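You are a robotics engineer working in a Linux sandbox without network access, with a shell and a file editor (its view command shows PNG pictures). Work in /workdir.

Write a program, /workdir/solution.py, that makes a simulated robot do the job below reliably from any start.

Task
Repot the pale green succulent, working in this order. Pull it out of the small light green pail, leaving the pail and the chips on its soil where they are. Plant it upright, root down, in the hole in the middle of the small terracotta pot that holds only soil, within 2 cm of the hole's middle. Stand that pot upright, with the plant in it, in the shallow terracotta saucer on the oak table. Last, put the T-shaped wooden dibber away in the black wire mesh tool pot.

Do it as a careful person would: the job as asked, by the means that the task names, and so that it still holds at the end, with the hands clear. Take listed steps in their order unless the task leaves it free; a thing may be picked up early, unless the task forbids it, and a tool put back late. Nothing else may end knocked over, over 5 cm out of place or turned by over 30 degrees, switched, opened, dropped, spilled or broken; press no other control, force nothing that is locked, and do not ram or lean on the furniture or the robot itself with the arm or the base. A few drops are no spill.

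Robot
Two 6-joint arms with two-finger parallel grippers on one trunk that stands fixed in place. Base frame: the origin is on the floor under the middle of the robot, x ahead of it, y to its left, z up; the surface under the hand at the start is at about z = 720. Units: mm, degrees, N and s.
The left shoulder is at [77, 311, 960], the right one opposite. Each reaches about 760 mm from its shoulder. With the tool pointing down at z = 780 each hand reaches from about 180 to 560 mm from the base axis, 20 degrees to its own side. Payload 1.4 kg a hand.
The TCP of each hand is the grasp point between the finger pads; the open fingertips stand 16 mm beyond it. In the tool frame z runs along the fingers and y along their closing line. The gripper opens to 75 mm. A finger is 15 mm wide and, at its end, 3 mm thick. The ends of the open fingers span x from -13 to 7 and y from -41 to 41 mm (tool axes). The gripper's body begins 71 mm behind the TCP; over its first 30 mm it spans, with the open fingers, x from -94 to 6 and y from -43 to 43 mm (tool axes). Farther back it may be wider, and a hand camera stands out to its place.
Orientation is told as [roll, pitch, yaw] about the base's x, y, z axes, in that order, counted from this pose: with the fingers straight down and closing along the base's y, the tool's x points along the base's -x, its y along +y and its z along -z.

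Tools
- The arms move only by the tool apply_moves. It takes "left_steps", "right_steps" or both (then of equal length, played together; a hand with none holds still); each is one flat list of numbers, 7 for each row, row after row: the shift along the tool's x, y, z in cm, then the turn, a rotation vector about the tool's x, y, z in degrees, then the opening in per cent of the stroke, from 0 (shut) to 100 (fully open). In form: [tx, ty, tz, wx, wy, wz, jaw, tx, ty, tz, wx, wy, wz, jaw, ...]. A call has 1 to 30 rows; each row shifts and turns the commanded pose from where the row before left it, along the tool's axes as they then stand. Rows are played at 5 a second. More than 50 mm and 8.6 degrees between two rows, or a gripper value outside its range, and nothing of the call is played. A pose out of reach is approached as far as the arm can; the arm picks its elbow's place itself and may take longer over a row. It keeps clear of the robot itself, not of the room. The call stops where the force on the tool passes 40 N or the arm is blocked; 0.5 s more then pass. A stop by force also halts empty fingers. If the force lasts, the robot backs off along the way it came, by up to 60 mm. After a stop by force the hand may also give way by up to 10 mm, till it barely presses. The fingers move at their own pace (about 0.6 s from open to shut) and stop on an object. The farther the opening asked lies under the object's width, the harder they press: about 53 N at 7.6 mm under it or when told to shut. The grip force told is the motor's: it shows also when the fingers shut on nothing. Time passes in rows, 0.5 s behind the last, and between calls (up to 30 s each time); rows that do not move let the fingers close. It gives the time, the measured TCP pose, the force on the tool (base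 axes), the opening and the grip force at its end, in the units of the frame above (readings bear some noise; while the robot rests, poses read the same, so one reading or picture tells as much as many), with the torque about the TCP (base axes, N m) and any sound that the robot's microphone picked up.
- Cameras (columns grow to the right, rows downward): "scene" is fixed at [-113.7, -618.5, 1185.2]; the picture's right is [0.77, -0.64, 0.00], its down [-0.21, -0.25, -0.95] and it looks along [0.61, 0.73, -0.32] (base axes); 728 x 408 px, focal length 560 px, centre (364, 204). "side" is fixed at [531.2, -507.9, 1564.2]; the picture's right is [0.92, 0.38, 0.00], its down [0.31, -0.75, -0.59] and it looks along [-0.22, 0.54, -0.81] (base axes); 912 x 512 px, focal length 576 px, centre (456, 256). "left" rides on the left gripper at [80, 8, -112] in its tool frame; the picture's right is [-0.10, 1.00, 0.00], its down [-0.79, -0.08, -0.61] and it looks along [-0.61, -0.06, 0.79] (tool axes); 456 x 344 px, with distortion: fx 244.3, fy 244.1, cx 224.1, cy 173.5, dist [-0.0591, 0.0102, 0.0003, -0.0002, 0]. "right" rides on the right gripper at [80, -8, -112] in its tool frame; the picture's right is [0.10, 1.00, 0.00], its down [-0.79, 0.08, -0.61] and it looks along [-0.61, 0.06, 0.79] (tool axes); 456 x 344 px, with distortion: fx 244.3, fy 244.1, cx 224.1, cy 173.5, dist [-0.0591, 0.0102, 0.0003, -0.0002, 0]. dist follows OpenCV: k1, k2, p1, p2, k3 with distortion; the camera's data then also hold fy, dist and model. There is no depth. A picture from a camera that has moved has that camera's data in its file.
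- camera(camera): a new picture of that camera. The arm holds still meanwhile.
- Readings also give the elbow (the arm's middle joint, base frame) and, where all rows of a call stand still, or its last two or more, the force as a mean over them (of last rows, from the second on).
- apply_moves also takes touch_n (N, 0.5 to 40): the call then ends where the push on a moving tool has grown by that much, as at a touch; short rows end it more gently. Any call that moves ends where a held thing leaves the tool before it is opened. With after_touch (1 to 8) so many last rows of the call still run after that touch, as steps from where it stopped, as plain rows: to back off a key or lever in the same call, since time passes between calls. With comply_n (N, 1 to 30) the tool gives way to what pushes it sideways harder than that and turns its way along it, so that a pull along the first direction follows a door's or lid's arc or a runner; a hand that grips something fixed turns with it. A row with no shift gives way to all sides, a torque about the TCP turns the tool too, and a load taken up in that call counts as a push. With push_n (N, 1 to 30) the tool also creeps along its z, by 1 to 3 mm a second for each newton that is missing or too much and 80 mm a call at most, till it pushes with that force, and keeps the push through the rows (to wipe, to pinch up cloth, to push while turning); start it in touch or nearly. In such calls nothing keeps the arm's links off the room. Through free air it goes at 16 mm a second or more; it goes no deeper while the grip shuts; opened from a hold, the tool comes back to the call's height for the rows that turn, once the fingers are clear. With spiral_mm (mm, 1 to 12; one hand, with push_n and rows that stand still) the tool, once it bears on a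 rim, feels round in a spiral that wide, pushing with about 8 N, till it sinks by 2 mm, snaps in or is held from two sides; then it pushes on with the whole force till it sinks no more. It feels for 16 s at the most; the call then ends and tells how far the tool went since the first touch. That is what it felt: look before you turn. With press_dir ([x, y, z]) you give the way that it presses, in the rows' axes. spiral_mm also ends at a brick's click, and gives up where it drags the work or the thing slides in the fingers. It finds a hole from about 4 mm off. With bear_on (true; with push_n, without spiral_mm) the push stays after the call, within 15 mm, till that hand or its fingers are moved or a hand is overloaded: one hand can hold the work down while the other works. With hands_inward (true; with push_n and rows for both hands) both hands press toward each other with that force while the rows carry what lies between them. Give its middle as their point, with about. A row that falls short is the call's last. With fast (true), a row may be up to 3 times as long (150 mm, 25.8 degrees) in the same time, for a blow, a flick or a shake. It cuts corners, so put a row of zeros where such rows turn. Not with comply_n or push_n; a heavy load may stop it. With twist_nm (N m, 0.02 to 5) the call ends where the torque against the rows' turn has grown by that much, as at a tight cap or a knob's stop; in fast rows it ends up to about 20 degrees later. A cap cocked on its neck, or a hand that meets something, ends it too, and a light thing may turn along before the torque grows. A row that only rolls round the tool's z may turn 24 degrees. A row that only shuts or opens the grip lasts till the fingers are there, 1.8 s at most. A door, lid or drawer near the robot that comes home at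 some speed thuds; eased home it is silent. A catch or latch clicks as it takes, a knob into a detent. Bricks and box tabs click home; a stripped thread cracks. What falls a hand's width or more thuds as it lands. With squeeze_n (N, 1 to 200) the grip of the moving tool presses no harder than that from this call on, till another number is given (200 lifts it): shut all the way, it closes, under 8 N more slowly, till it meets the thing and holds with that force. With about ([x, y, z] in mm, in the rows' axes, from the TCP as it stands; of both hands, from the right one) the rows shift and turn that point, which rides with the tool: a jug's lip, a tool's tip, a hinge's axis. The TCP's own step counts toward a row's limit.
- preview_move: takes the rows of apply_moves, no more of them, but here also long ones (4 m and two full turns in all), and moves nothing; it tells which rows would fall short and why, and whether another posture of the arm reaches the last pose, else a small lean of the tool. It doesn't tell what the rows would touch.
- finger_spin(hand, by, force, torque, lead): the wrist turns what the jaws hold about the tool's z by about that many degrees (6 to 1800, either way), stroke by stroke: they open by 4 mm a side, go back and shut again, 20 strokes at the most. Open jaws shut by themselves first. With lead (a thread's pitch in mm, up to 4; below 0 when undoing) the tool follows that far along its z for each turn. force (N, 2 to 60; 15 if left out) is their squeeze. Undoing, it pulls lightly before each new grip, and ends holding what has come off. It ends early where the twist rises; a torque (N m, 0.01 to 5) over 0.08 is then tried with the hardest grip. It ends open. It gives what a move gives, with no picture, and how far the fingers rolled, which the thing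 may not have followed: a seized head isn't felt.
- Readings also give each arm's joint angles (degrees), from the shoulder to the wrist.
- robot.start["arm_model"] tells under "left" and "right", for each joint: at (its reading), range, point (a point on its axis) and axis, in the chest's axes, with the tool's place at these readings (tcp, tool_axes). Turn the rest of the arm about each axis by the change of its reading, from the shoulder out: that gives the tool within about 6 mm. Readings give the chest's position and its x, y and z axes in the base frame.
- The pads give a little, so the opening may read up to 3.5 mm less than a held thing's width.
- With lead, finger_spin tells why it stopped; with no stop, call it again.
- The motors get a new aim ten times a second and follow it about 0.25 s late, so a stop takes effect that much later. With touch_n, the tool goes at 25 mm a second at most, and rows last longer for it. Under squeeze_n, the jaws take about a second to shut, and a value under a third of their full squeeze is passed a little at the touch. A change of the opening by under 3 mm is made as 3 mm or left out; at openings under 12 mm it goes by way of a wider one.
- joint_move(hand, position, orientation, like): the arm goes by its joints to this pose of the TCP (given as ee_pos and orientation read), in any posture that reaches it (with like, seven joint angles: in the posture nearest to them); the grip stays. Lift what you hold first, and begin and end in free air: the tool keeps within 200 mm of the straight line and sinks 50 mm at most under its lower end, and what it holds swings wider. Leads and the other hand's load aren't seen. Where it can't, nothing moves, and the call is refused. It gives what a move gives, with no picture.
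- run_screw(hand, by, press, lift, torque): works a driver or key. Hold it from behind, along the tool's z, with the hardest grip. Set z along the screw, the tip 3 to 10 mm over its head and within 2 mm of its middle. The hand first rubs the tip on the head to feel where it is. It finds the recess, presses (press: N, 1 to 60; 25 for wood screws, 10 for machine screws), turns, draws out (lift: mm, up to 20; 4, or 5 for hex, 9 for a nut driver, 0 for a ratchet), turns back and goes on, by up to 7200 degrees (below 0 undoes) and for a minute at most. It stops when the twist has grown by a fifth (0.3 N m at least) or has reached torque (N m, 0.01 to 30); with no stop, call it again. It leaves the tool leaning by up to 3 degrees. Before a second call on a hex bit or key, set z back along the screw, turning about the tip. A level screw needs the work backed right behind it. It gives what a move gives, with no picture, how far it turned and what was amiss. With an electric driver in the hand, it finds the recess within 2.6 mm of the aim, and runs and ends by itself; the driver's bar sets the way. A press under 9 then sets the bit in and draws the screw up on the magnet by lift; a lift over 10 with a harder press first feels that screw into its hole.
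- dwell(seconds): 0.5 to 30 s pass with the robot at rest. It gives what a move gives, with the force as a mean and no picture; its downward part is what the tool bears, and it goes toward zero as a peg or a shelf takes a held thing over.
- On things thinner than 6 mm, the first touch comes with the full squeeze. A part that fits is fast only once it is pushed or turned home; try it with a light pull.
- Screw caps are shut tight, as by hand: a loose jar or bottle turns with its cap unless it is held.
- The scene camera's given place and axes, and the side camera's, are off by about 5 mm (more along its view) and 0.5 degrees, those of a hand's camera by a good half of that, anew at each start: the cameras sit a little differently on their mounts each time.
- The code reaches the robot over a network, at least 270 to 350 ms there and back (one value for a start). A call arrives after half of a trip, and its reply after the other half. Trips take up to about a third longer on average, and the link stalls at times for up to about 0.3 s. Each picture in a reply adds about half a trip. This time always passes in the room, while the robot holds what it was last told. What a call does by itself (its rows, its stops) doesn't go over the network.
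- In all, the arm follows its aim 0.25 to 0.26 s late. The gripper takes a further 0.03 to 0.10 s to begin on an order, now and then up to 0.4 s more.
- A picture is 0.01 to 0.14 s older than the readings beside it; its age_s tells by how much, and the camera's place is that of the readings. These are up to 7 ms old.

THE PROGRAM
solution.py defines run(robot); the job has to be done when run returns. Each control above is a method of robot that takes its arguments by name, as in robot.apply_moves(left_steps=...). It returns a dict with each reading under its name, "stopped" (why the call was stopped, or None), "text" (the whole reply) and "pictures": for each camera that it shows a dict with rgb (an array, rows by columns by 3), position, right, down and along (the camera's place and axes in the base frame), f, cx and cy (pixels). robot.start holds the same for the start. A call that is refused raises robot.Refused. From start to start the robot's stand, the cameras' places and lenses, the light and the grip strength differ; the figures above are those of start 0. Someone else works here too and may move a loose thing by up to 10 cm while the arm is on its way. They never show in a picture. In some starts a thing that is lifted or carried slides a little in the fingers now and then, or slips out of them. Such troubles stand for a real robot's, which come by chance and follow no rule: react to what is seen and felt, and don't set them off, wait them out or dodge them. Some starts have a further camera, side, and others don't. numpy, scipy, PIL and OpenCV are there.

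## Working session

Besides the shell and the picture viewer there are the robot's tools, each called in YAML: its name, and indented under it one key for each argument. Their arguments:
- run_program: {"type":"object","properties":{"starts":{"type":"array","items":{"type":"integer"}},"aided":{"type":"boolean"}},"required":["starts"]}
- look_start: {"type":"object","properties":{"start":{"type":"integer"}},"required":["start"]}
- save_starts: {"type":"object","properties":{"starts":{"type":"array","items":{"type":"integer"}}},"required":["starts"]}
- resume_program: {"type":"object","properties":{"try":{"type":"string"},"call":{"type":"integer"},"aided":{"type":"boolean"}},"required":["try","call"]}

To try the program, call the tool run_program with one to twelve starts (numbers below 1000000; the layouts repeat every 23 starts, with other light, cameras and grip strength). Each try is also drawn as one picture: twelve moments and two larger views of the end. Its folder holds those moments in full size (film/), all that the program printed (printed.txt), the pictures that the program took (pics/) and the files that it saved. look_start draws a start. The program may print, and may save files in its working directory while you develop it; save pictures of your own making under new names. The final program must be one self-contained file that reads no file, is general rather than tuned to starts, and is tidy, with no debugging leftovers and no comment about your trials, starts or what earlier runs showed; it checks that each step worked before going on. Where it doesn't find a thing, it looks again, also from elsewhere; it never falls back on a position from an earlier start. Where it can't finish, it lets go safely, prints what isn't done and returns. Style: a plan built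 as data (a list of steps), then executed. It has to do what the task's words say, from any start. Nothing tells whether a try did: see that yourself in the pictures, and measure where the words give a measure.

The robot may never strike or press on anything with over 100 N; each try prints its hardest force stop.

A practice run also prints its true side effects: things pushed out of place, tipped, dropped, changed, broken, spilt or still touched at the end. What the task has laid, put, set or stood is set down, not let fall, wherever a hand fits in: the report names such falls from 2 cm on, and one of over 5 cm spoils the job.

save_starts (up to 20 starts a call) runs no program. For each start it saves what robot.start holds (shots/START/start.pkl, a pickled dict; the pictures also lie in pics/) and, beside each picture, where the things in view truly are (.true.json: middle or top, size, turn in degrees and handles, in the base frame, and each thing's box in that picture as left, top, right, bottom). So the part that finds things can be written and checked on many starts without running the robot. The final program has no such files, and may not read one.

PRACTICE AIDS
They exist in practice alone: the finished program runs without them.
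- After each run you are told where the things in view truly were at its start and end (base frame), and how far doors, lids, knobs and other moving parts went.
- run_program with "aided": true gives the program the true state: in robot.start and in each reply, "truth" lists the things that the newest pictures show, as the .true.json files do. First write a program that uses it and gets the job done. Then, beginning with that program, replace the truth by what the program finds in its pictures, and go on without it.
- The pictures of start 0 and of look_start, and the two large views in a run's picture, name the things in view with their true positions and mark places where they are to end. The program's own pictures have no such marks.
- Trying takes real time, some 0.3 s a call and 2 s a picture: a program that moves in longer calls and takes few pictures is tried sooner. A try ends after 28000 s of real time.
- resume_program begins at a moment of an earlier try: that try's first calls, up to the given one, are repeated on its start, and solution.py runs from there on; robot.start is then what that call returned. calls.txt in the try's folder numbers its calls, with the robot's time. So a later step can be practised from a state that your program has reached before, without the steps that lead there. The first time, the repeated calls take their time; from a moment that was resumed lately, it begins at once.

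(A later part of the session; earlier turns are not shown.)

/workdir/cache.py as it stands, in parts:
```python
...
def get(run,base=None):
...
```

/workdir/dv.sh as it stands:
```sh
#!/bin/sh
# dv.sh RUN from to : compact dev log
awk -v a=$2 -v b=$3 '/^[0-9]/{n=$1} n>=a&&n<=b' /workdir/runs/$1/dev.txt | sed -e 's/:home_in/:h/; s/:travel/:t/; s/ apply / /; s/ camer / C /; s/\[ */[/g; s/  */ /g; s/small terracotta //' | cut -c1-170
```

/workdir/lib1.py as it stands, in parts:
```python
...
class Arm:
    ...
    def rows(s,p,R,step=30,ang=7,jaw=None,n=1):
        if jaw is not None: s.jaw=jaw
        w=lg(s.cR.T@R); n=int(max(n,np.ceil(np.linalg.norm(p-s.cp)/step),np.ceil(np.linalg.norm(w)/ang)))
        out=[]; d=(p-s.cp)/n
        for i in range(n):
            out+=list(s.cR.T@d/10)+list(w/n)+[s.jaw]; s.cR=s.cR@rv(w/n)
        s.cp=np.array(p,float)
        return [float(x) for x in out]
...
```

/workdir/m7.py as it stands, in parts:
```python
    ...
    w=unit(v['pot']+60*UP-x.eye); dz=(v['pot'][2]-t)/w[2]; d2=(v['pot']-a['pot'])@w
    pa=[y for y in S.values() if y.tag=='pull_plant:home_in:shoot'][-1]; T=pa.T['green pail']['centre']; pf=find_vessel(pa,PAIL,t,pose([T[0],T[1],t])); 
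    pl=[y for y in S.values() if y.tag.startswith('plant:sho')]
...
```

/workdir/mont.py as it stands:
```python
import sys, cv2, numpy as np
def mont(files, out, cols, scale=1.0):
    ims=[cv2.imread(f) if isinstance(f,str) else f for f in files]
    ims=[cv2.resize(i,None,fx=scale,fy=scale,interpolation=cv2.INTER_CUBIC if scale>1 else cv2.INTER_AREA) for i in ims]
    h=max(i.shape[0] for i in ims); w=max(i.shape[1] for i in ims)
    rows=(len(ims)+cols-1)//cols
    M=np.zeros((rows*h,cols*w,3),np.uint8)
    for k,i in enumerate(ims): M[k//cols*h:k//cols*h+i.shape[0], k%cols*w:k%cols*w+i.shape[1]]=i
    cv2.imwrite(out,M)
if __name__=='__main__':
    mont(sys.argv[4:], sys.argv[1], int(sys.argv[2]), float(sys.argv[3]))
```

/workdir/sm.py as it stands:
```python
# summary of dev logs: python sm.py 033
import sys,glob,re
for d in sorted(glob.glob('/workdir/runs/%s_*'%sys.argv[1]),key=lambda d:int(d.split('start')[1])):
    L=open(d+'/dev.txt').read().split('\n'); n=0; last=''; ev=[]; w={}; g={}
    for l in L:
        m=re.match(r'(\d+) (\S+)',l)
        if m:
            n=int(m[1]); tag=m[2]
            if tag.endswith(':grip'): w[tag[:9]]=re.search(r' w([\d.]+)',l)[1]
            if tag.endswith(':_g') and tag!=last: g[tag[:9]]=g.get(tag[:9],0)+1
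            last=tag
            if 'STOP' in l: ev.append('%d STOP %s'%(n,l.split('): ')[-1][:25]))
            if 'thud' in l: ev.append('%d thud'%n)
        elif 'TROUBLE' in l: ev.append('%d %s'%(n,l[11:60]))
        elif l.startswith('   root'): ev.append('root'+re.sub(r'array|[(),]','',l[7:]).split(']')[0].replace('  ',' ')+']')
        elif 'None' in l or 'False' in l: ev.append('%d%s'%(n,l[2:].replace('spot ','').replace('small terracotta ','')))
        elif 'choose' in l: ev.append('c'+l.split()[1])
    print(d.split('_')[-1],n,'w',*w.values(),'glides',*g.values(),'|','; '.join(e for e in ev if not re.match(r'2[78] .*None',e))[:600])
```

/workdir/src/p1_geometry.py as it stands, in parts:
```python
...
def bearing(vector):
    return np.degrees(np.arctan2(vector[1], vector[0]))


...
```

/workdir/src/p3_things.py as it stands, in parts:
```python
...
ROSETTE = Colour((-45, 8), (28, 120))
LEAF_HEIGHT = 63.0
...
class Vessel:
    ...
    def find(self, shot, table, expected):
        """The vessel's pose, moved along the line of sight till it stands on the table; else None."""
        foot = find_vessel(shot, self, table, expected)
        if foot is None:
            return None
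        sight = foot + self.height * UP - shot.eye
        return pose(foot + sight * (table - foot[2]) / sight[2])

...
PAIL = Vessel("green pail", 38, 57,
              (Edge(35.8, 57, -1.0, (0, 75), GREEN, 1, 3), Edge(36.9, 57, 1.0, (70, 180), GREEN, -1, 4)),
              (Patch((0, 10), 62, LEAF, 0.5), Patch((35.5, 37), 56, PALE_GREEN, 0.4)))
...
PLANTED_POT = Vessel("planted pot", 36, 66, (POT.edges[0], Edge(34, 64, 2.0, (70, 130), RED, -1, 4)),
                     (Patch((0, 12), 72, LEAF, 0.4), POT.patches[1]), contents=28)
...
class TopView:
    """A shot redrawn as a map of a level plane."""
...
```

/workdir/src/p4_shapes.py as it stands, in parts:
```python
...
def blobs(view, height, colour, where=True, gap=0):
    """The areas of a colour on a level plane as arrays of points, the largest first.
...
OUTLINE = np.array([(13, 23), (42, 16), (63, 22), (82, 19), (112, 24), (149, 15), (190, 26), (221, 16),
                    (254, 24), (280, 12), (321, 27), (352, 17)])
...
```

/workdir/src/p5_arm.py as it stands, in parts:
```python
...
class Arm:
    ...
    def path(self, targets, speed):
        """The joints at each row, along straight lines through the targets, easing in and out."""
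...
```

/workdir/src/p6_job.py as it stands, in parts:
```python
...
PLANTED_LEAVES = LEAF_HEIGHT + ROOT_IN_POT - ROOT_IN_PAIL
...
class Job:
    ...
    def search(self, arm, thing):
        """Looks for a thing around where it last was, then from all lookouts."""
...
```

run_program:
  starts: [40,41,42,43,44,45,46,47,48,49,50,51]
  aided: true

```text
start 40: the program ran to its end; ended at 261 s after 137 calls; force stops 0; side effects: none; picture: runs/050_start40/film.png
truly, at the start (base frame, mm): green pail middle [500.0, 200.0, 752.0], turned -90.0 degrees; pale green succulent middle [497.0, 200.0, 773.0], turned -90.0 degrees; planting hole in the small terracotta pot top [350.0, 0.0, 749.0], turned -90.0 degrees; small terracotta pot middle [350.0, 0.0, 753.0], turned -90.0 degrees; plant saucer middle [290.0, -160.0, 734.0], turned -90.0 degrees; wooden dibber middle [430.0, -127.0, 726.0], turned -90.0 degrees; wire mesh tool pot middle [520.0, -200.0, 769.0], turned -90.0 degrees; white planted pot middle [477.0, 108.0, 784.0], turned -90.0 degrees; round terracotta planter middle [573.0, 17.0, 795.0], turned -90.0 degrees; lime succulent middle [639.0, 618.0, 893.0], turned -90.0 degrees; coir tuft middle [515.0, 224.0, 771.0], turned 173.0 degrees; black glazed pot middle [640.0, 620.0, 866.0], turned -90.0 degrees; dry leaf middle [589.0, -110.0, 722.0], turned -54.0 degrees; leaf brush middle [445.0, -360.0, 725.0], turned -87.0 degrees; pebble middle [584.0, 249.0, 800.0], turned -168.0 degrees
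truly, at the end (base frame, mm): green pail middle [498.0, 200.0, 752.0], turned -90.0 degrees; pale green succulent middle [282.0, -169.0, 788.0], turned 176.0 degrees; planting hole in the small terracotta pot top [283.0, -165.0, 757.0], turned -109.0 degrees; small terracotta pot middle [283.0, -165.0, 761.0], turned -109.0 degrees; plant saucer middle [290.0, -160.0, 734.0], turned -90.0 degrees; wooden dibber middle [523.0, -193.0, 781.0], turned 13.0 degrees; wire mesh tool pot middle [520.0, -200.0, 769.0], turned -90.0 degrees; leaf brush middle [445.0, -360.0, 725.0], turned -87.0 degrees; coir tuft middle [513.0, 224.0, 771.0], turned 173.0 degrees; bare-root green succulent middle [497.0, -399.0, 727.0], turned -85.0 degrees; pebble middle [584.0, 249.0, 800.0], turned -168.0 degrees; red-edged succulent middle [586.0, 203.0, 809.0], turned -90.0 degrees; leaf cutting middle [479.0, -500.0, 723.0], turned -73.0 degrees; white planted pot middle [477.0, 108.0, 784.0], turned -90.0 degrees; frilled terracotta pot middle [591.0, 202.0, 767.0], turned -90.0 degrees; bare-root red-tipped succulent middle [591.0, -418.0, 729.0], turned 59.0 degrees
The job is done.

start 41: the program ran to its end; ended at 265 s after 137 calls; force stops 0; side effects: none; picture: runs/050_start41/film.png
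truly, at the start (base frame, mm): green pail middle [500.0, 150.0, 752.0], turned -90.0 degrees; pale green succulent middle [497.0, 149.0, 773.0], turned -90.0 degrees; planting hole in the small terracotta pot top [350.0, -50.0, 749.0], turned -90.0 degrees; small terracotta pot middle [350.0, -50.0, 753.0], turned -90.0 degrees; plant saucer middle [290.0, -210.0, 734.0], turned -90.0 degrees; wooden dibber middle [430.0, -177.0, 726.0], turned -90.0 degrees; wire mesh tool pot middle [520.0, -250.0, 769.0], turned -90.0 degrees; white planted pot middle [477.0, 58.0, 784.0], turned -90.0 degrees; round terracotta planter middle [573.0, -33.0, 795.0], turned -90.0 degrees; lime succulent middle [639.0, 567.0, 893.0], turned -90.0 degrees; dry leaf middle [589.0, -160.0, 722.0], turned -54.0 degrees; black glazed pot middle [640.0, 570.0, 866.0], turned -90.0 degrees; leaf brush middle [445.0, -410.0, 725.0], turned -87.0 degrees; red-edged succulent middle [586.0, 153.0, 809.0], turned -90.0 degrees
truly, at the end (base frame, mm): green pail middle [499.0, 150.0, 752.0], turned -91.0 degrees; pale green succulent middle [279.0, -216.0, 788.0], turned 173.0 degrees; planting hole in the small terracotta pot top [281.0, -213.0, 757.0], turned -109.0 degrees; small terracotta pot middle [281.0, -213.0, 761.0], turned -109.0 degrees; plant saucer middle [290.0, -210.0, 734.0], turned -90.0 degrees; wooden dibber middle [524.0, -250.0, 780.0], turned 0.0 degrees; wire mesh tool pot middle [520.0, -250.0, 769.0], turned -90.0 degrees; leaf brush middle [445.0, -410.0, 725.0], turned -87.0 degrees; bare-root green succulent middle [496.0, -449.0, 727.0], turned -85.0 degrees; red-edged succulent middle [586.0, 153.0, 809.0], turned -90.0 degrees; leaf cutting middle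 [479.0, -550.0, 723.0], turned -73.0 degrees; white planted pot middle [477.0, 58.0, 784.0], turned -90.0 degrees; frilled terracotta pot middle [591.0, 152.0, 767.0], turned -90.0 degrees; bare-root red-tipped succulent middle [591.0, -468.0, 729.0], turned 59.0 degrees; lime succulent middle [639.0, 567.0, 893.0], turned -90.0 degrees; leaf cutting middle [514.0, -586.0, 723.0], turned 7.0 degrees
The job is done.

start 42: the program ran to its end; ended at 270 s after 137 calls; force stops 0; side effects: none; picture: runs/050_start42/film.png
truly, at the start (base frame, mm): green pail middle [500.0, 200.0, 752.0], turned -90.0 degrees; pale green succulent middle [497.0, 199.0, 773.0], turned -90.0 degrees; planting hole in the small terracotta pot top [350.0, 0.0, 749.0], turned -90.0 degrees; small terracotta pot middle [350.0, 0.0, 753.0], turned -90.0 degrees; plant saucer middle [290.0, -160.0, 734.0], turned -90.0 degrees; wooden dibber middle [430.0, -127.0, 726.0], turned -90.0 degrees; wire mesh tool pot middle [520.0, -200.0, 769.0], turned -90.0 degrees; white planted pot middle [477.0, 108.0, 784.0], turned -90.0 degrees; round terracotta planter middle [574.0, 17.0, 795.0], turned -90.0 degrees; lime succulent middle [639.0, 617.0, 893.0], turned -90.0 degrees; coir tuft middle [515.0, 224.0, 771.0], turned 173.0 degrees; pebble middle [551.0, 230.0, 801.0], turned -119.0 degrees; dry leaf middle [589.0, -110.0, 722.0], turned -54.0 degrees; black glazed pot middle [640.0, 620.0, 866.0], turned -90.0 degrees; leaf brush middle [445.0, -360.0, 725.0], turned -87.0 degrees
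truly, at the end (base frame, mm): green pail middle [498.0, 200.0, 752.0], turned -91.0 degrees; pale green succulent middle [281.0, -168.0, 788.0], turned -179.0 degrees; planting hole in the small terracotta pot top [282.0, -165.0, 757.0], turned -106.0 degrees; small terracotta pot middle [282.0, -165.0, 761.0], turned -106.0 degrees; plant saucer middle [290.0, -160.0, 734.0], turned -90.0 degrees; wooden dibber middle [524.0, -197.0, 781.0], turned 12.0 degrees; wire mesh tool pot middle [520.0, -200.0, 769.0], turned -90.0 degrees; leaf brush middle [445.0, -360.0, 725.0], turned -87.0 degrees; coir tuft middle [514.0, 223.0, 771.0], turned 172.0 degrees; bare-root green succulent middle [496.0, -399.0, 727.0], turned -85.0 degrees; pebble middle [551.0, 230.0, 801.0], turned -119.0 degrees; red-edged succulent middle [586.0, 203.0, 809.0], turned -90.0 degrees; leaf cutting middle [479.0, -500.0, 723.0], turned -73.0 degrees; white planted pot middle [477.0, 108.0, 784.0], turned -90.0 degrees; frilled terracotta pot middle [591.0, 202.0, 767.0], turned -90.0 degrees; leaf cutting middle [514.0, -536.0, 723.0], turned 7.0 degrees
The job is done.

start 43: the program ran to its end; ended at 268 s after 139 calls; force stops 0; side effects: none; picture: runs/050_start43/film.png
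truly, at the start (base frame, mm): green pail middle [500.0, 200.0, 752.0], turned -90.0 degrees; pale green succulent middle [497.0, 199.0, 773.0], turned -90.0 degrees; planting hole in the small terracotta pot top [350.0, 0.0, 749.0], turned -90.0 degrees; small terracotta pot middle [350.0, 0.0, 753.0], turned -90.0 degrees; plant saucer middle [290.0, -160.0, 734.0], turned -90.0 degrees; wooden dibber middle [430.0, -127.0, 726.0], turned -90.0 degrees; wire mesh tool pot middle [520.0, -200.0, 769.0], turned -90.0 degrees; white planted pot middle [477.0, 108.0, 784.0], turned -90.0 degrees; round terracotta planter middle [574.0, 17.0, 795.0], turned -90.0 degrees; lime succulent middle [639.0, 617.0, 893.0], turned -90.0 degrees; coir tuft middle [515.0, 224.0, 771.0], turned 173.0 degrees; pebble middle [551.0, 230.0, 801.0], turned -119.0 degrees; black glazed pot middle [640.0, 620.0, 866.0], turned -90.0 degrees; leaf brush middle [445.0, -360.0, 725.0], turned -87.0 degrees; dry leaf middle [589.0, -110.0, 722.0], turned -54.0 degrees
truly, at the end (base frame, mm): green pail middle [499.0, 199.0, 752.0], turned -91.0 degrees; pale green succulent middle [282.0, -167.0, 788.0], turned 180.0 degrees; planting hole in the small terracotta pot top [283.0, -163.0, 757.0], turned -104.0 degrees; small terracotta pot middle [283.0, -163.0, 761.0], turned -104.0 degrees; plant saucer middle [290.0, -160.0, 734.0], turned -90.0 degrees; wooden dibber middle [523.0, -195.0, 781.0], turned 12.0 degrees; wire mesh tool pot middle [520.0, -200.0, 769.0], turned -90.0 degrees; leaf brush middle [445.0, -360.0, 725.0], turned -87.0 degrees; coir tuft middle [515.0, 222.0, 771.0], turned 171.0 degrees; bare-root green succulent middle [496.0, -399.0, 727.0], turned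 -85.0 degrees; pebble middle [551.0, 230.0, 801.0], turned -119.0 degrees; leaf cutting middle [479.0, -500.0, 723.0], turned -73.0 degrees; red-edged succulent middle [586.0, 203.0, 809.0], turned -90.0 degrees; white planted pot middle [477.0, 108.0, 784.0], turned -90.0 degrees; frilled terracotta pot middle [591.0, 202.0, 767.0], turned -90.0 degrees; leaf cutting middle [514.0, -536.0, 723.0], turned 7.0 degrees
The job is done.

start 44: the program ran to its end; ended at 308 s after 167 calls; force stops 0; side effects: none; picture: runs/050_start44/film.png
truly, at the start (base frame, mm): green pail middle [500.0, 200.0, 752.0], turned -90.0 degrees; pale green succulent middle [497.0, 200.0, 773.0], turned -90.0 degrees; planting hole in the small terracotta pot top [350.0, 0.0, 749.0], turned -90.0 degrees; small terracotta pot middle [350.0, 0.0, 753.0], turned -90.0 degrees; plant saucer middle [290.0, -160.0, 734.0], turned -90.0 degrees; wooden dibber middle [430.0, -127.0, 726.0], turned -90.0 degrees; wire mesh tool pot middle [520.0, -200.0, 769.0], turned -90.0 degrees; white planted pot middle [477.0, 108.0, 784.0], turned -90.0 degrees; round terracotta planter middle [573.0, 17.0, 795.0], turned -90.0 degrees; lime succulent middle [639.0, 618.0, 893.0], turned -90.0 degrees; coir tuft middle [515.0, 224.0, 771.0], turned 173.0 degrees; dry leaf middle [589.0, -110.0, 722.0], turned -54.0 degrees; black glazed pot middle [640.0, 620.0, 866.0], turned -90.0 degrees; leaf brush middle [445.0, -360.0, 725.0], turned -87.0 degrees
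truly, at the end (base frame, mm): green pail middle [499.0, 199.0, 752.0], turned -92.0 degrees; pale green succulent middle [285.0, -167.0, 788.0], turned -174.0 degrees; planting hole in the small terracotta pot top [286.0, -163.0, 757.0], turned -102.0 degrees; small terracotta pot middle [286.0, -163.0, 761.0], turned -102.0 degrees; plant saucer middle [290.0, -160.0, 734.0], turned -90.0 degrees; wooden dibber middle [524.0, -197.0, 781.0], turned 8.0 degrees; wire mesh tool pot middle [520.0, -200.0, 769.0], turned -90.0 degrees; leaf brush middle [445.0, -360.0, 725.0], turned -87.0 degrees; coir tuft middle [514.0, 222.0, 771.0], turned 172.0 degrees; bare-root green succulent middle [497.0, -399.0, 727.0], turned -85.0 degrees; red-edged succulent middle [586.0, 203.0, 809.0], turned -90.0 degrees; white planted pot middle [477.0, 108.0, 784.0], turned -90.0 degrees; frilled terracotta pot middle [591.0, 202.0, 767.0], turned -90.0 degrees; bare-root red-tipped succulent middle [591.0, -418.0, 729.0], turned 59.0 degrees; pebble middle [637.0, 207.0, 800.0], turned -165.0 degrees; bark chip middle [628.0, 176.0, 799.0], turned 155.0 degrees
The job is done.

start 45: the program ran to its end; ended at 266 s after 137 calls; force stops 0; side effects: none; picture: runs/050_start45/film.png
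truly, at the start (base frame, mm): green pail middle [500.0, 200.0, 752.0], turned -90.0 degrees; pale green succulent middle [497.0, 199.0, 773.0], turned -90.0 degrees; planting hole in the small terracotta pot top [350.0, 0.0, 749.0], turned -90.0 degrees; small terracotta pot middle [350.0, 0.0, 753.0], turned -90.0 degrees; plant saucer middle [290.0, -160.0, 734.0], turned -90.0 degrees; wooden dibber middle [430.0, -127.0, 726.0], turned -90.0 degrees; wire mesh tool pot middle [520.0, -200.0, 769.0], turned -90.0 degrees; round terracotta planter middle [574.0, 17.0, 795.0], turned -90.0 degrees; leaf brush middle [445.0, -360.0, 725.0], turned -87.0 degrees; white planted pot middle [477.0, 108.0, 784.0], turned -90.0 degrees; dry leaf middle [589.0, -110.0, 722.0], turned -54.0 degrees; coir tuft middle [515.0, 224.0, 771.0], turned 173.0 degrees; bare-root green succulent middle [496.0, -399.0, 727.0], turned -85.0 degrees; pebble middle [551.0, 230.0, 801.0], turned -119.0 degrees; pebble middle [584.0, 249.0, 800.0], turned -168.0 degrees; dry leaf middle [631.0, -231.0, 722.0], turned 56.0 degrees
truly, at the end (base frame, mm): green pail middle [498.0, 199.0, 752.0], turned -92.0 degrees; pale green succulent middle [283.0, -168.0, 788.0], turned -178.0 degrees; planting hole in the small terracotta pot top [284.0, -164.0, 757.0], turned -105.0 degrees; small terracotta pot middle [284.0, -164.0, 761.0], turned -105.0 degrees; plant saucer middle [290.0, -160.0, 734.0], turned -90.0 degrees; wooden dibber middle [524.0, -197.0, 781.0], turned 5.0 degrees; wire mesh tool pot middle [520.0, -200.0, 769.0], turned -90.0 degrees; leaf brush middle [445.0, -360.0, 725.0], turned -87.0 degrees; coir tuft middle [515.0, 222.0, 771.0], turned 173.0 degrees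; bare-root green succulent middle [496.0, -399.0, 727.0], turned -85.0 degrees; pebble middle [551.0, 230.0, 801.0], turned -119.0 degrees; pebble middle [584.0, 249.0, 800.0], turned -168.0 degrees; red-edged succulent middle [586.0, 203.0, 809.0], turned -90.0 degrees; leaf cutting middle [479.0, -500.0, 723.0], turned -73.0 degrees; white planted pot middle [477.0, 108.0, 784.0], turned -90.0 degrees; frilled terracotta pot middle [591.0, 202.0, 767.0], turned -90.0 degrees
The job is done.

start 46: the program ran to its end; ended at 269 s after 135 calls; force stops 0; side effects: none; picture: runs/050_start46/film.png
truly, at the start (base frame, mm): green pail middle [550.0, 200.0, 752.0], turned -90.0 degrees; pale green succulent middle [547.0, 199.0, 773.0], turned -90.0 degrees; planting hole in the small terracotta pot top [400.0, 0.0, 749.0], turned -90.0 degrees; small terracotta pot middle [400.0, 0.0, 753.0], turned -90.0 degrees; plant saucer middle [340.0, -160.0, 734.0], turned -90.0 degrees; wooden dibber middle [480.0, -127.0, 726.0], turned -90.0 degrees; wire mesh tool pot middle [570.0, -200.0, 769.0], turned -90.0 degrees; white planted pot middle [527.0, 108.0, 784.0], turned -90.0 degrees; leaf brush middle [495.0, -360.0, 725.0], turned -87.0 degrees; round terracotta planter middle [624.0, 17.0, 795.0], turned -90.0 degrees; dry leaf middle [639.0, -110.0, 722.0], turned -54.0 degrees; bare-root green succulent middle [546.0, -399.0, 727.0], turned -85.0 degrees
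truly, at the end (base frame, mm): green pail middle [549.0, 201.0, 752.0], turned -91.0 degrees; pale green succulent middle [328.0, -167.0, 788.0], turned -174.0 degrees; planting hole in the small terracotta pot top [330.0, -163.0, 757.0], turned -105.0 degrees; small terracotta pot middle [330.0, -163.0, 761.0], turned -105.0 degrees; plant saucer middle [340.0, -160.0, 734.0], turned -90.0 degrees; wooden dibber middle [574.0, -197.0, 781.0], turned 4.0 degrees; wire mesh tool pot middle [570.0, -200.0, 769.0], turned -90.0 degrees; leaf brush middle [495.0, -360.0, 725.0], turned -87.0 degrees; bare-root green succulent middle [546.0, -399.0, 727.0], turned -85.0 degrees; coir tuft middle [564.0, 224.0, 771.0], turned 173.0 degrees; pebble middle [601.0, 230.0, 801.0], turned -119.0 degrees; leaf cutting middle [529.0, -500.0, 723.0], turned -73.0 degrees; pebble middle [634.0, 249.0, 800.0], turned -168.0 degrees; white planted pot middle [527.0, 108.0, 784.0], turned -90.0 degrees; red-edged succulent middle [636.0, 203.0, 809.0], turned -90.0 degrees; leaf cutting middle [564.0, -536.0, 723.0], turned 7.0 degrees
The job is done.

start 47: the program ran to its end; ended at 294 s after 156 calls; force stops 0; side effects: none; picture: runs/050_start47/film.png
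truly, at the start (base frame, mm): green pail middle [500.0, 150.0, 752.0], turned -90.0 degrees; pale green succulent middle [497.0, 149.0, 773.0], turned -90.0 degrees; planting hole in the small terracotta pot top [350.0, -50.0, 749.0], turned -90.0 degrees; small terracotta pot middle [350.0, -50.0, 753.0], turned -90.0 degrees; plant saucer middle [290.0, -210.0, 734.0], turned -90.0 degrees; wooden dibber middle [430.0, -177.0, 726.0], turned -90.0 degrees; wire mesh tool pot middle [520.0, -250.0, 769.0], turned -90.0 degrees; white planted pot middle [477.0, 58.0, 784.0], turned -90.0 degrees; round terracotta planter middle [573.0, -33.0, 795.0], turned -90.0 degrees; lime succulent middle [639.0, 567.0, 893.0], turned -90.0 degrees; dry leaf middle [589.0, -160.0, 722.0], turned -54.0 degrees; black glazed pot middle [640.0, 570.0, 866.0], turned -90.0 degrees; leaf brush middle [445.0, -410.0, 725.0], turned -87.0 degrees; red-edged succulent middle [586.0, 153.0, 809.0], turned -90.0 degrees
truly, at the end (base frame, mm): green pail middle [499.0, 150.0, 752.0], turned -91.0 degrees; pale green succulent middle [280.0, -215.0, 788.0], turned 170.0 degrees; planting hole in the small terracotta pot top [282.0, -211.0, 757.0], turned -113.0 degrees; small terracotta pot middle [282.0, -211.0, 761.0], turned -113.0 degrees; plant saucer middle [290.0, -210.0, 734.0], turned -90.0 degrees; wooden dibber middle [524.0, -252.0, 781.0], turned -2.0 degrees; wire mesh tool pot middle [520.0, -250.0, 769.0], turned -90.0 degrees; leaf brush middle [445.0, -410.0, 725.0], turned -87.0 degrees; bare-root green succulent middle [496.0, -449.0, 727.0], turned -85.0 degrees; red-edged succulent middle [586.0, 153.0, 809.0], turned -90.0 degrees; leaf cutting middle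 [479.0, -550.0, 723.0], turned -73.0 degrees; white planted pot middle [477.0, 58.0, 784.0], turned -90.0 degrees; frilled terracotta pot middle [591.0, 152.0, 767.0], turned -90.0 degrees; bare-root red-tipped succulent middle [591.0, -468.0, 729.0], turned 59.0 degrees; lime succulent middle [639.0, 567.0, 893.0], turned -90.0 degrees; leaf cutting middle [514.0, -586.0, 723.0], turned 7.0 degrees
Setback: the pot has slipped out of the fingers.
The job is done.

start 48: the program ran to its end; ended at 322 s after 167 calls; force stops 0; side effects: none; picture: runs/050_start48/film.png
truly, at the start (base frame, mm): green pail middle [500.0, 200.0, 752.0], turned -90.0 degrees; pale green succulent middle [497.0, 199.0, 773.0], turned -90.0 degrees; planting hole in the small terracotta pot top [350.0, 0.0, 749.0], turned -90.0 degrees; small terracotta pot middle [350.0, 0.0, 753.0], turned -90.0 degrees; plant saucer middle [290.0, -160.0, 734.0], turned -90.0 degrees; wooden dibber middle [430.0, -127.0, 726.0], turned -90.0 degrees; wire mesh tool pot middle [520.0, -200.0, 769.0], turned -90.0 degrees; round terracotta planter middle [574.0, 17.0, 795.0], turned -90.0 degrees; white planted pot middle [477.0, 108.0, 784.0], turned -90.0 degrees; leaf brush middle [445.0, -360.0, 725.0], turned -87.0 degrees; dry leaf middle [589.0, -110.0, 722.0], turned -54.0 degrees; bare-root green succulent middle [496.0, -399.0, 727.0], turned -85.0 degrees; coir tuft middle [515.0, 224.0, 771.0], turned 173.0 degrees; pebble middle [551.0, 230.0, 801.0], turned -119.0 degrees; pebble middle [584.0, 249.0, 800.0], turned -168.0 degrees; blue-grey succulent middle [701.0, -158.0, 781.0], turned -90.0 degrees
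truly, at the end (base frame, mm): green pail middle [499.0, 199.0, 752.0], turned -92.0 degrees; pale green succulent middle [282.0, -165.0, 788.0], turned -177.0 degrees; planting hole in the small terracotta pot top [284.0, -162.0, 757.0], turned -105.0 degrees; small terracotta pot middle [284.0, -162.0, 761.0], turned -105.0 degrees; plant saucer middle [290.0, -160.0, 734.0], turned -90.0 degrees; wooden dibber middle [524.0, -198.0, 781.0], turned 13.0 degrees; wire mesh tool pot middle [520.0, -200.0, 769.0], turned -90.0 degrees; leaf brush middle [445.0, -360.0, 725.0], turned -87.0 degrees; bare-root green succulent middle [496.0, -399.0, 727.0], turned -85.0 degrees; coir tuft middle [515.0, 223.0, 771.0], turned 172.0 degrees; pebble middle [551.0, 230.0, 801.0], turned -119.0 degrees; pebble middle [584.0, 249.0, 800.0], turned -168.0 degrees; leaf cutting middle [479.0, -500.0, 723.0], turned -73.0 degrees; red-edged succulent middle [586.0, 203.0, 809.0], turned -90.0 degrees; white planted pot middle [477.0, 108.0, 784.0], turned -90.0 degrees; leaf cutting middle [514.0, -536.0, 723.0], turned 7.0 degrees
The job is done.

start 49: the program ran to its end; ended at 258 s after 137 calls; force stops 0; side effects: none; picture: runs/050_start49/film.png
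truly, at the start (base frame, mm): green pail middle [550.0, 200.0, 752.0], turned -90.0 degrees; pale green succulent middle [547.0, 199.0, 773.0], turned -90.0 degrees; planting hole in the small terracotta pot top [400.0, 0.0, 749.0], turned -90.0 degrees; small terracotta pot middle [400.0, 0.0, 753.0], turned -90.0 degrees; plant saucer middle [340.0, -160.0, 734.0], turned -90.0 degrees; wooden dibber middle [480.0, -127.0, 726.0], turned -90.0 degrees; wire mesh tool pot middle [570.0, -200.0, 769.0], turned -90.0 degrees; leaf brush middle [495.0, -360.0, 725.0], turned -87.0 degrees; white planted pot middle [527.0, 108.0, 784.0], turned -90.0 degrees; round terracotta planter middle [624.0, 17.0, 795.0], turned -90.0 degrees; dry leaf middle [639.0, -110.0, 722.0], turned -54.0 degrees; bare-root green succulent middle [546.0, -399.0, 727.0], turned -85.0 degrees
truly, at the end (base frame, mm): green pail middle [551.0, 200.0, 752.0], turned -92.0 degrees; pale green succulent middle [331.0, -166.0, 789.0], turned -174.0 degrees; planting hole in the small terracotta pot top [332.0, -162.0, 757.0], turned -105.0 degrees; small terracotta pot middle [332.0, -162.0, 761.0], turned -105.0 degrees; plant saucer middle [340.0, -160.0, 734.0], turned -90.0 degrees; wooden dibber middle [572.0, -193.0, 781.0], turned 11.0 degrees; wire mesh tool pot middle [570.0, -200.0, 769.0], turned -90.0 degrees; leaf brush middle [495.0, -360.0, 725.0], turned -87.0 degrees; withered leaf middle [534.0, 173.0, 771.0], turned 158.0 degrees; bare-root green succulent middle [546.0, -399.0, 727.0], turned -85.0 degrees; coir tuft middle [567.0, 224.0, 771.0], turned 176.0 degrees; pebble middle [601.0, 230.0, 801.0], turned -119.0 degrees; leaf cutting middle [529.0, -500.0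, 723.0], turned -73.0 degrees; pebble middle [634.0, 249.0, 800.0], turned -168.0 degrees; white planted pot middle [527.0, 108.0, 784.0], turned -89.0 degrees; red-edged succulent middle [636.0, 203.0, 809.0], turned -90.0 degrees
The job is done.

start 50: the program ran to its end; ended at 263 s after 134 calls; force stops 0; side effects: none; picture: runs/050_start50/film.png
truly, at the start (base frame, mm): green pail middle [500.0, 150.0, 752.0], turned -90.0 degrees; pale green succulent middle [497.0, 149.0, 773.0], turned -90.0 degrees; planting hole in the small terracotta pot top [350.0, -50.0, 749.0], turned -90.0 degrees; small terracotta pot middle [350.0, -50.0, 753.0], turned -90.0 degrees; plant saucer middle [290.0, -210.0, 734.0], turned -90.0 degrees; wooden dibber middle [430.0, -177.0, 726.0], turned -90.0 degrees; wire mesh tool pot middle [520.0, -250.0, 769.0], turned -90.0 degrees; white planted pot middle [477.0, 58.0, 784.0], turned -90.0 degrees; round terracotta planter middle [573.0, -33.0, 795.0], turned -90.0 degrees; dry leaf middle [589.0, -160.0, 722.0], turned -54.0 degrees; leaf brush middle [445.0, -410.0, 725.0], turned -87.0 degrees; coir tuft middle [515.0, 174.0, 771.0], turned 173.0 degrees; pebble middle [551.0, 180.0, 801.0], turned -119.0 degrees; pebble middle [584.0, 199.0, 800.0], turned -168.0 degrees
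truly, at the end (base frame, mm): green pail middle [500.0, 149.0, 752.0], turned -91.0 degrees; pale green succulent middle [283.0, -218.0, 789.0], turned 174.0 degrees; planting hole in the small terracotta pot top [285.0, -215.0, 757.0], turned -110.0 degrees; small terracotta pot middle [285.0, -215.0, 761.0], turned -110.0 degrees; plant saucer middle [290.0, -210.0, 734.0], turned -90.0 degrees; wooden dibber middle [524.0, -252.0, 781.0], turned -2.0 degrees; wire mesh tool pot middle [520.0, -250.0, 769.0], turned -90.0 degrees; leaf brush middle [445.0, -410.0, 725.0], turned -87.0 degrees; bare-root green succulent middle [496.0, -449.0, 727.0], turned -85.0 degrees; coir tuft middle [516.0, 173.0, 771.0], turned 171.0 degrees; pebble middle [551.0, 180.0, 801.0], turned -119.0 degrees; pebble middle [584.0, 199.0, 800.0], turned -168.0 degrees; red-edged succulent middle [586.0, 153.0, 809.0], turned -90.0 degrees; leaf cutting middle [479.0, -550.0, 723.0], turned -73.0 degrees; white planted pot middle [477.0, 58.0, 784.0], turned -90.0 degrees; bare-root red-tipped succulent middle [591.0, -468.0, 729.0], turned 59.0 degrees
The job is done.

start 51: the program ran to its end; ended at 263 s after 137 calls; force stops 0; side effects: none; picture: runs/050_start51/film.png
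truly, at the start (base frame, mm): green pail middle [500.0, 200.0, 752.0], turned -90.0 degrees; pale green succulent middle [497.0, 199.0, 773.0], turned -90.0 degrees; planting hole in the small terracotta pot top [350.0, 0.0, 749.0], turned -90.0 degrees; small terracotta pot middle [350.0, 0.0, 753.0], turned -90.0 degrees; plant saucer middle [290.0, -160.0, 734.0], turned -90.0 degrees; wooden dibber middle [430.0, -127.0, 726.0], turned -90.0 degrees; wire mesh tool pot middle [520.0, -200.0, 769.0], turned -90.0 degrees; leaf brush middle [445.0, -360.0, 725.0], turned -87.0 degrees; round terracotta planter middle [574.0, 17.0, 795.0], turned -90.0 degrees; dry leaf middle [589.0, -110.0, 722.0], turned -54.0 degrees; white planted pot middle [477.0, 108.0, 784.0], turned -90.0 degrees; bare-root green succulent middle [496.0, -399.0, 727.0], turned -85.0 degrees; lime succulent middle [639.0, 617.0, 893.0], turned -90.0 degrees; coir tuft middle [515.0, 224.0, 771.0], turned 173.0 degrees; pebble middle [551.0, 230.0, 801.0], turned -119.0 degrees; black glazed pot middle [640.0, 620.0, 866.0], turned -90.0 degrees
truly, at the end (base frame, mm): green pail middle [500.0, 199.0, 752.0], turned -92.0 degrees; pale green succulent middle [283.0, -168.0, 788.0], turned -178.0 degrees; planting hole in the small terracotta pot top [284.0, -164.0, 757.0], turned -105.0 degrees; small terracotta pot middle [284.0, -164.0, 761.0], turned -105.0 degrees; plant saucer middle [290.0, -160.0, 734.0], turned -90.0 degrees; wooden dibber middle [523.0, -194.0, 781.0], turned 22.0 degrees; wire mesh tool pot middle [520.0, -200.0, 769.0], turned -90.0 degrees; leaf brush middle [445.0, -360.0, 725.0], turned -87.0 degrees; coir tuft middle [516.0, 222.0, 771.0], turned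 173.0 degrees; bare-root green succulent middle [496.0, -399.0, 727.0], turned -85.0 degrees; pebble middle [551.0, 230.0, 801.0], turned -119.0 degrees; pebble middle [584.0, 249.0, 800.0], turned -168.0 degrees; red-edged succulent middle [586.0, 203.0, 809.0], turned -90.0 degrees; leaf cutting middle [479.0, -500.0, 723.0], turned -73.0 degrees; white planted pot middle [477.0, 108.0, 784.0], turned -90.0 degrees; frilled terracotta pot middle [591.0, 202.0, 767.0], turned -90.0 degrees
The job is done.
```

```bash
cd /workdir && cp -r src src_050
python sm.py 050 | cut -c1-260
```

```text
start40 137 w 22.0 70.2 8.3 glides 1 1 1 1 | root [-1.1 0.9 0.4]; c0; c1; c0
start41 137 w 22.2 69.9 8.4 glides 1 1 1 1 | root [-1.6 1.7 1.2]; 69 rosette None; c0; c1; c0
start42 137 w 22.0 70.1 8.4 glides 1 1 1 1 | root [-2.3 1.4 1.3]; c0; c1; c0
start43 139 w 22.3 70.6 8.5 glides 1 1 1 1 | root [-1.1 -0.2 0.7]; c0; c1; c0
start44 167 w 21.9 71.0 8.3 glides 1 3 1 1 | root [-1.7 -0.9 0.9]; root [-0.3 -0.3 0.2]; root [-0.8 0.2 0.3]; c0; c1; c0
start45 137 w 22.0 70.2 8.4 glides 1 1 1 1 | root [-1.4 1.6 0.4]; c0; c1; c0
start46 135 w 21.8 70.0 8.4 glides 1 1 1 1 | root [-1.7 1.8 0.8]; c0; c1; c0
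start47 156 w 22.0 70.6 8.6 glides 1 1 2 1 | root [-0.4 1.  0.1]; c0; 89 STOP the held thing left the t; 90 the pot has slipped out of the fingers; c0; c1; c0
start48 167 w 22.1 70.3 8.6 glides 1 3 1 1 | root [-1.5 -0.3 1.1]; root [-3.9 0.1 0.9]; root [-2.2 -0.2 0.4]; c0; c1; c0
start49 137 w 22.0 70.0 8.5 glides 1 1 1 1 | root [0.4 1.8 1.9]; 69 rosette None; c0; c1; c0
start50 134 w 22.1 70.5 8.3 glides 1 1 1 1 | root [-0.9 1.1 0.8]; c0; c1; c0
start51 137 w 22.0 70.6 8.4 glides 1 1 1 1 | root [-1.5 0.7 0.9]; c0; c1; c0
```

```bash
cd /workdir && for s in 44 48; do echo == $s; grep -v '^   spot' runs/050_start$s/dev.txt | awk '{print $2}' | cut -d: -f1-2 | uniq -c | awk '{printf "%s×%s ", $2, $1}'; echo; done
```

```text
== 44
survey:anchor×1 survey:move×1 survey:shoot×1 survey:move×1 survey:shoot×1 survey:move×1 survey:shoot×1 survey:move×1 survey:shoot×1 survey:move×1 survey:shoot×1 survey:move×1 survey:shoot×1 survey:move×1 survey:anchor×1 survey:move×1 survey:shoot×1 survey:move×1 survey:shoot×1 survey:move×1 survey:shoot×1 survey:move×1 survey:shoot×1 survey:move×1 survey:shoot×1 survey:move×1 survey:shoot×1 pull_plant:home_in×2 (array([-4.×1 pull_plant:home_in×2 to×1 pull_plant:_g×8 pull_plant:relax×1 pull_plant:grip×2 pull_plant:shift×1 plant:aim_root×4 (array([-1.7,×1 to×1 plant:_g×7 plant:creep×3 plant:move×1 plant:aim_root×4 (array([-0.3,×1 to×1 plant:_g×7 plant:creep×3 plant:move×1 plant:aim_root×4 (array([-0.8,×1 to×1 plant:_g×7 plant:creep×4 plant:lower×6 plant:relax×1 plant:shoot×1 plant:release×1 plant:shift×1 is_planted:travel×1 is_planted:shoot×1 (array([-0.2,×1 park:travel×1 0×1 take_pot:home_in×4 to×1 take_pot:_g×10 take_pot:shoot×1 take_pot:relax×1 take_pot:grip×2 take_pot:move×1 stand_pot:home_in×2 stand_pot:move×1 stand_pot:lower×4 stand_pot:relax×1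 stand_pot:shoot×1 stand_pot:release×1 stand_pot:shift×1 stands_in_saucer:travel×1 stands_in_saucer:shoot×1 1×1 take_dibber:home_in×3 take_dibber:set_jaw×1 take_dibber:move×1 to×1 take_dibber:_g×9 take_dibber:shoot×1 True×1 take_dibber:lower×5 take_dibber:grip×2 take_dibber:shift×1 stow_dibber:home_in×3 0×1 stow_dibber:move×2 stow_dibber:shoot×1 stow_dibber:release×1 stow_dibber:move×1 is_stowed:travel×1 is_stowed:shoot×1 True×1 park:travel×1 
== 48
survey:anchor×1 survey:move×1 survey:shoot×1 survey:move×1 survey:shoot×1 survey:move×1 survey:shoot×1 survey:move×1 survey:shoot×1 survey:move×1 survey:shoot×1 survey:move×1 survey:shoot×1 survey:move×1 survey:anchor×1 survey:move×1 survey:shoot×1 survey:move×1 survey:shoot×1 survey:move×1 survey:shoot×1 survey:move×1 survey:shoot×1 survey:move×1 survey:shoot×1 survey:move×1 survey:shoot×1 pull_plant:home_in×2 (array([-3.8,×1 pull_plant:home_in×2 to×1 pull_plant:_g×9 pull_plant:relax×1 pull_plant:grip×2 pull_plant:shift×1 plant:aim_root×4 (array([-1.5,×1 to×1 plant:_g×7 plant:creep×3 plant:move×1 plant:aim_root×4 (array([-3.9,×1 to×1 plant:_g×7 plant:creep×3 plant:move×1 plant:aim_root×4 (array([-2.2,×1 to×1 plant:_g×7 plant:creep×4 plant:lower×5 plant:relax×1 plant:shoot×1 plant:release×1 plant:shift×1 is_planted:travel×1 is_planted:shoot×1 (array([-0.1,×1 park:travel×1 0×1 take_pot:home_in×4 to×1 take_pot:_g×10 take_pot:shoot×1 take_pot:relax×1 take_pot:grip×2 take_pot:move×1 stand_pot:home_in×2 stand_pot:move×1 stand_pot:lower×5 stand_pot:relax×1 stand_pot:shoot×1 stand_pot:release×1 stand_pot:shift×1 stands_in_saucer:travel×1 stands_in_saucer:shoot×1 1×1 take_dibber:home_in×3 take_dibber:set_jaw×1 take_dibber:move×1 to×1 take_dibber:_g×9 take_dibber:shoot×1 True×1 take_dibber:lower×4 take_dibber:grip×2 take_dibber:shift×1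 stow_dibber:home_in×3 0×1 stow_dibber:move×2 stow_dibber:shoot×1 stow_dibber:release×1 stow_dibber:move×1 is_stowed:travel×1 is_stowed:shoot×1 True×1 park:travel×1 
```

```bash
cd /workdir && cat > t58.py <<'E'
import glob,re,numpy as np
np.set_printoptions(precision=1,suppress=True)
A=[]
for f in sorted(glob.glob('runs/04[56]*/dev.txt')+glob.glob('runs/050*/dev.txt')):
    L=open(f).read().split('\n'); num=lambda s:np.array([float(x) for x in re.search(r'\[([^\]]*)\]',s).group(1).split()])
    g=[i for i,l in enumerate(L) if 'glide to' in l and ' plant:' in L[i+1]]
    tgt=num(L[g[0]]); rows=[l for l in L[g[-1]:] if re.search(r' plant:(_g|creep|lower|relax)',l)]
    u=tgt[:2]-[60,300]; u/=np.linalg.norm(u); R=np.array([u,[-u[1],u[0]]])
    end_g=[l for l in L[g[0]:(g[1] if len(g)>1 else None)] if ' plant:_g' in l][-1]
    cr=[l for l in rows if 'creep' in l][-1]
    a=np.r_[R@(num(end_g)-tgt)[:2],R@(num(cr)-tgt)[:2],R@(num(rows[-1])-tgt)[:2]]; A.append(a)
    print(f[5:16],len(g),a)
print(np.mean(A,0),np.std(A,0))
E
python t58.py; ./dv.sh 050_start47 84 96
```

```text
045_start23 1 [-0.2  0.4  0.   0.1  1.5  0.9]
045_start24 1 [ 0.1  0.4 -0.6  0.4 -0.4  0.7]
045_start25 1 [-0.2  0.1 -0.2  0.1  0.4  0.6]
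045_start26 1 [-0.2  0.2 -0.1  0.   1.6  0.2]
045_start27 1 [-0.6 -0.4  0.3  0.   0.5  1.4]
045_start28 1 [ 0.3  0.1 -0.2 -0.1  1.1  0.3]
045_start29 1 [ 0.1 -0.7 -0.3  0.   1.2  0.1]
045_start30 1 [ 0.2 -0.3 -0.2 -0.1  1.4  1.6]
045_start31 1 [ 0.1 -0.6 -0.3  0.1  0.8  1. ]
045_start32 1 [-0.1  0.1 -0.7 -0.1 -1.1 -0.2]
046_start31 1 [-0.3  0.1 -0.6  0.6  0.1  0.5]
046_start32 1 [-0.7 -0.2  0.1 -0.2 -0.1  0.1]
046_start33 1 [-0.6  0.6  0.3 -0.4  2.3  0.3]
046_start34 1 [ 0.1  0.4 -0.1 -0.2  1.   0.5]
046_start35 1 [ 0.7  0.2 -0.7 -0.1  0.7 -0.6]
046_start36 1 [ 0.2 -0.3  0.8 -0.2  2.1  0. ]
046_start37 1 [-0.2  0.3 -0.3 -0.4 -0.5  0.4]
046_start38 1 [-0.   0.8  0.5 -0.3  1.8 -0.4]
050_start40 1 [-0.   0.3  0.3  0.   1.8  0.1]
050_start41 1 [-1.  -0.2 -0.2 -0.2  2.   1. ]
050_start42 1 [-0.2 -0.5 -0.8 -0.2  0.5  0.9]
050_start43 1 [-0.4 -0.1  0.  -0.1  0.9 -0.3]
050_start44 3 [-0.9 -0.1  1.7 -2.2  2.5 -2.1]
050_start45 1 [ 0.4 -0.6 -1.1  0.4  0.1  1. ]
050_start46 1 [-0.3  0.2 -0.2 -0.3  1.6  0.5]
050_start47 1 [1.  0.1 0.5 0.5 2.  1. ]
050_start48 3 [ 0.1 -0.1  3.  -2.7  2.  -2.3]
050_start49 1 [-0.3 -0.1 -0.4 -0.1  1.6  0.1]
050_start50 1 [-0.5 -0.3  0.5  0.3  0.7  1.1]
050_start51 1 [-0.6  0.1  0.  -0.3  1.4  1.2]
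[-0.1  0.   0.  -0.2  1.1  0.3] [0.4 0.4 0.8 0.6 0.9 0.8]
84 take_pot:_g r t164 [346.2 -48.5 779.4] w74.9 f[-4 -2 1]
85 take_pot:shoot C r plant(351,-52,780,0,-162.0) pot(351,-48,753,0,-85.0)
 spot planted pot [351.1 -44.7 720.4]
86 take_pot:relax r t166 [347.2 -49.2 780.4] w74.9 f[2 2 -1]
87 take_pot:grip r t168 [347. -49.1 780.3] w70.2 f[3 1 1]
88 take_pot:grip r t169 [347. -49.1 780.3] w70.2 f[2 3 1]
89 take_pot:move r t172 [344.8 -51.3 826.4] w0.0 f[0 0 1] STOP stopped in row 6 (right hand): the held thing left the tool; the commanded pose is now the measured one
90 take_pot:move joint r t173 [344.9 -51.4 826.5] w0.0 f[0 -1 0]
 TROUBLE the pot has slipped out of the fingers
91 back_off:shift r t175 [338.1 -57.6 859.2] w0.0 f[0 0 -2]
 choose 0 room 37
92 take_pot:h:t:move r t177 [324.5 -69.4 826.9] w74.5 f[3 3 0]
93 take_pot:h:shoot C r plant(348,-58,780,0,-171.0) pot(349,-54,753,0,-94.0)
 spot planted pot [348.4 -51.8 720.4]
94 take_pot:h:t:move r t180 [319.5 -75.5 779.3] w74.5 f[-1 0 1]
95 take_pot:h:shoot C r
 spot planted pot [348.9 -52.6 720.4]
 glide to [346.6 -54.6 780.4]
96 take_pot:_g r t182 [321.7 -76.6 781.3] w74.5 f[1 1 -3]
```

```bash
cd /workdir && for s in 41 46 49; do grep -A1 -E 'take_pot:shoot|stand_pot:|stands_in' runs/050_start$s/dev.txt | grep -E 'pot\(|spot|relax|shift|release' | sed -E 's/plant\([^)]*\)//; s/home_in/h/' | cut -c1-110; echo; done
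```

```text
   spot planted pot [349.6 -45.2 719.2]
93 stand_pot:h:shoot camer r  pot(275,-212,798,0,-109.0)
   spot saucer [ 287.3 -209.5  719.2]
100 stand_pot:relax apply r t188 [ 282.8 -212.6  788. ] w69.9 f[-2  0 -2]
101 stand_pot:shoot camer r  pot(281,-213,761,0,-109.0)
   spot saucer [ 289.2 -208.7  719.2]
102 stand_pot:release apply r t190 [ 282.6 -212.2  787.9] w75.0 f[0 0 0]
103 stand_pot:shift apply r t193 [ 255.6 -222.4  801.1] w75.0 f[ 3  0 -1]
   spot saucer [ 285.3 -209.8  719.2]

   spot planted pot [401.4   2.3 719.5]
90 stand_pot:h:shoot camer r  pot(325,-161,797,1,-104.0)
   spot saucer [ 337.6 -160.6  719.5]
97 stand_pot:relax apply r t188 [ 330.7 -163.   787.5] w70.0 f[-1 -1 -1]
98 stand_pot:shoot camer r  pot(330,-163,761,1,-105.0)
   spot saucer [ 337.7 -159.6  719.5]
99 stand_pot:release apply r t190 [ 331.7 -162.8  787.6] w75.0 f[ 0  0 -1]
100 stand_pot:shift apply r t193 [ 305.5 -175.3  802.1] w75.0 f[ 4  1 -1]
102 stands_in_saucer:shoot camer r  pot(330,-163,761,0,-105.0)
   spot saucer [ 336.5 -160.9  719.5]

   spot planted pot [398.7   2.6 719.9]
92 stand_pot:h:shoot camer r  pot(328,-163,796,1,-104.0)
   spot saucer [ 337.7 -159.3  719.9]
98 stand_pot:relax apply r t180 [ 331.9 -162.3  788.9] w70.0 f[-1  0 -1]
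99 stand_pot:shoot camer r  pot(333,-162,761,1,-105.0)
   spot saucer [ 337.9 -159.1  719.9]
100 stand_pot:release apply r t182 [ 331.8 -162.   788.9] w75.0 f[ 0  0 -1]
101 stand_pot:shift apply r t184 [ 304.1 -176.9  802.5] w75.0 f[ 3  1 -1]
103 stands_in_saucer:shoot camer r  pot(332,-162,761,0,-105.0)
   spot saucer [ 334.7 -159.2  719.9]
```

```bash
cd /workdir && python cache.py 050 >/dev/null 2>&1; cat > t59.py <<'E'
from cache import *
import off
def stats(shot,foot,height):
    view = TopView(shot, foot, 36, 0.4)
    on_soil = shot.eye[:2] + (view.xy - shot.eye[:2]) * (1 + 12 / (shot.eye[2] - foot[2] - height))
    inside = np.maximum(*(np.linalg.norm(xy - foot[:2], axis=-1) for xy in (view.xy, on_soil))) < 34
    found = blobs(view, foot[2] + height, ROSETTE, inside)
    middle = found[0].mean(0); spokes = (found[0] - middle).T; radii = np.zeros(180)
    np.maximum.at(radii, np.int32(bearing(spokes) // 2), np.hypot(*spokes))
    L=np.array([np.corrcoef(radii, np.interp(np.arange(1, 360, 2) - angle, *OUTLINE.T, period=360))[0, 1] for angle in range(360)])
    k=L.argmax(); second=L[np.abs((np.arange(360)-k+180)%360-180)>30].max()
    return len(found[0])*.16,L.max()*100,second*100,k,np.linalg.norm(middle-foot[:2])
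A=[];B=[]
for d in sorted(glob.glob('runs/04[56]*')+glob.glob('runs/050*')):
    run=os.path.basename(d); O,S,t=get(run); first=True
    for n,x in S.items():
        if x.tag=='pull_plant:home_in:shoot' and first:
            first=False; p=PAIL.find(x,720.,None); A.append(stats(x,p[:3,3],LEAF_HEIGHT))
        if x.tag=='is_planted:shoot':
            p=PLANTED_POT.find(x,720.,None)
            if p is None: print(run,n,'no pot'); continue
            B.append(stats(x,p[:3,3],PLANTED_LEAVES))
            if B[-1][1]<73: print(run,n,np.array(B[-1]))
for X in (A,B): print(np.percentile(X,[0,10,50,90,100],axis=0))
E
python t59.py
```

```text
045_start28 70 [1424.8  72.3  37.0 311.0   0.5]
045_start30 71 [1323.7  69.2  30.3 307.0   0.3]
045_start31 69 [1401.4  72.2  33.4 313.0   0.6]
046_start31 68 [1374.4  70.3  32.5 313.0   0.3]
046_start38 68 [1359.2  71.6  35.0 311.0   0.1]
050_start41 69 [1377.0  68.6  35.1 309.0   0.5]
050_start42 69 [1385.3  72.6  30.0 314.0   0.4]
050_start43 69 [1399.8  71.7  34.5 312.0   0.3]
050_start49 69 [1465.8  69.5  32.0 319.0   0.9]
050_start51 69 [1340.3  72.8  33.3 314.0   0.6]
[[1239.7  93.6  41.0  24.0   3.7]
 [1283.9  94.5  41.4  24.9   3.7]
 [1311.2  97.1  42.7  25.0   4.0]
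 [1331.1  98.0  46.1  26.0   4.1]
 [1342.4  98.5  48.0  26.0   4.5]]
[[1284.8  68.6  30.0 306.0   0.1]
 [1333.8  70.5  31.9 309.0   0.3]
 [1377.0  78.2  34.8 312.0   0.6]
 [1473.1  87.0  37.6 319.0   1.1]
 [1508.0  89.2  39.0 320.0   1.2]]
```

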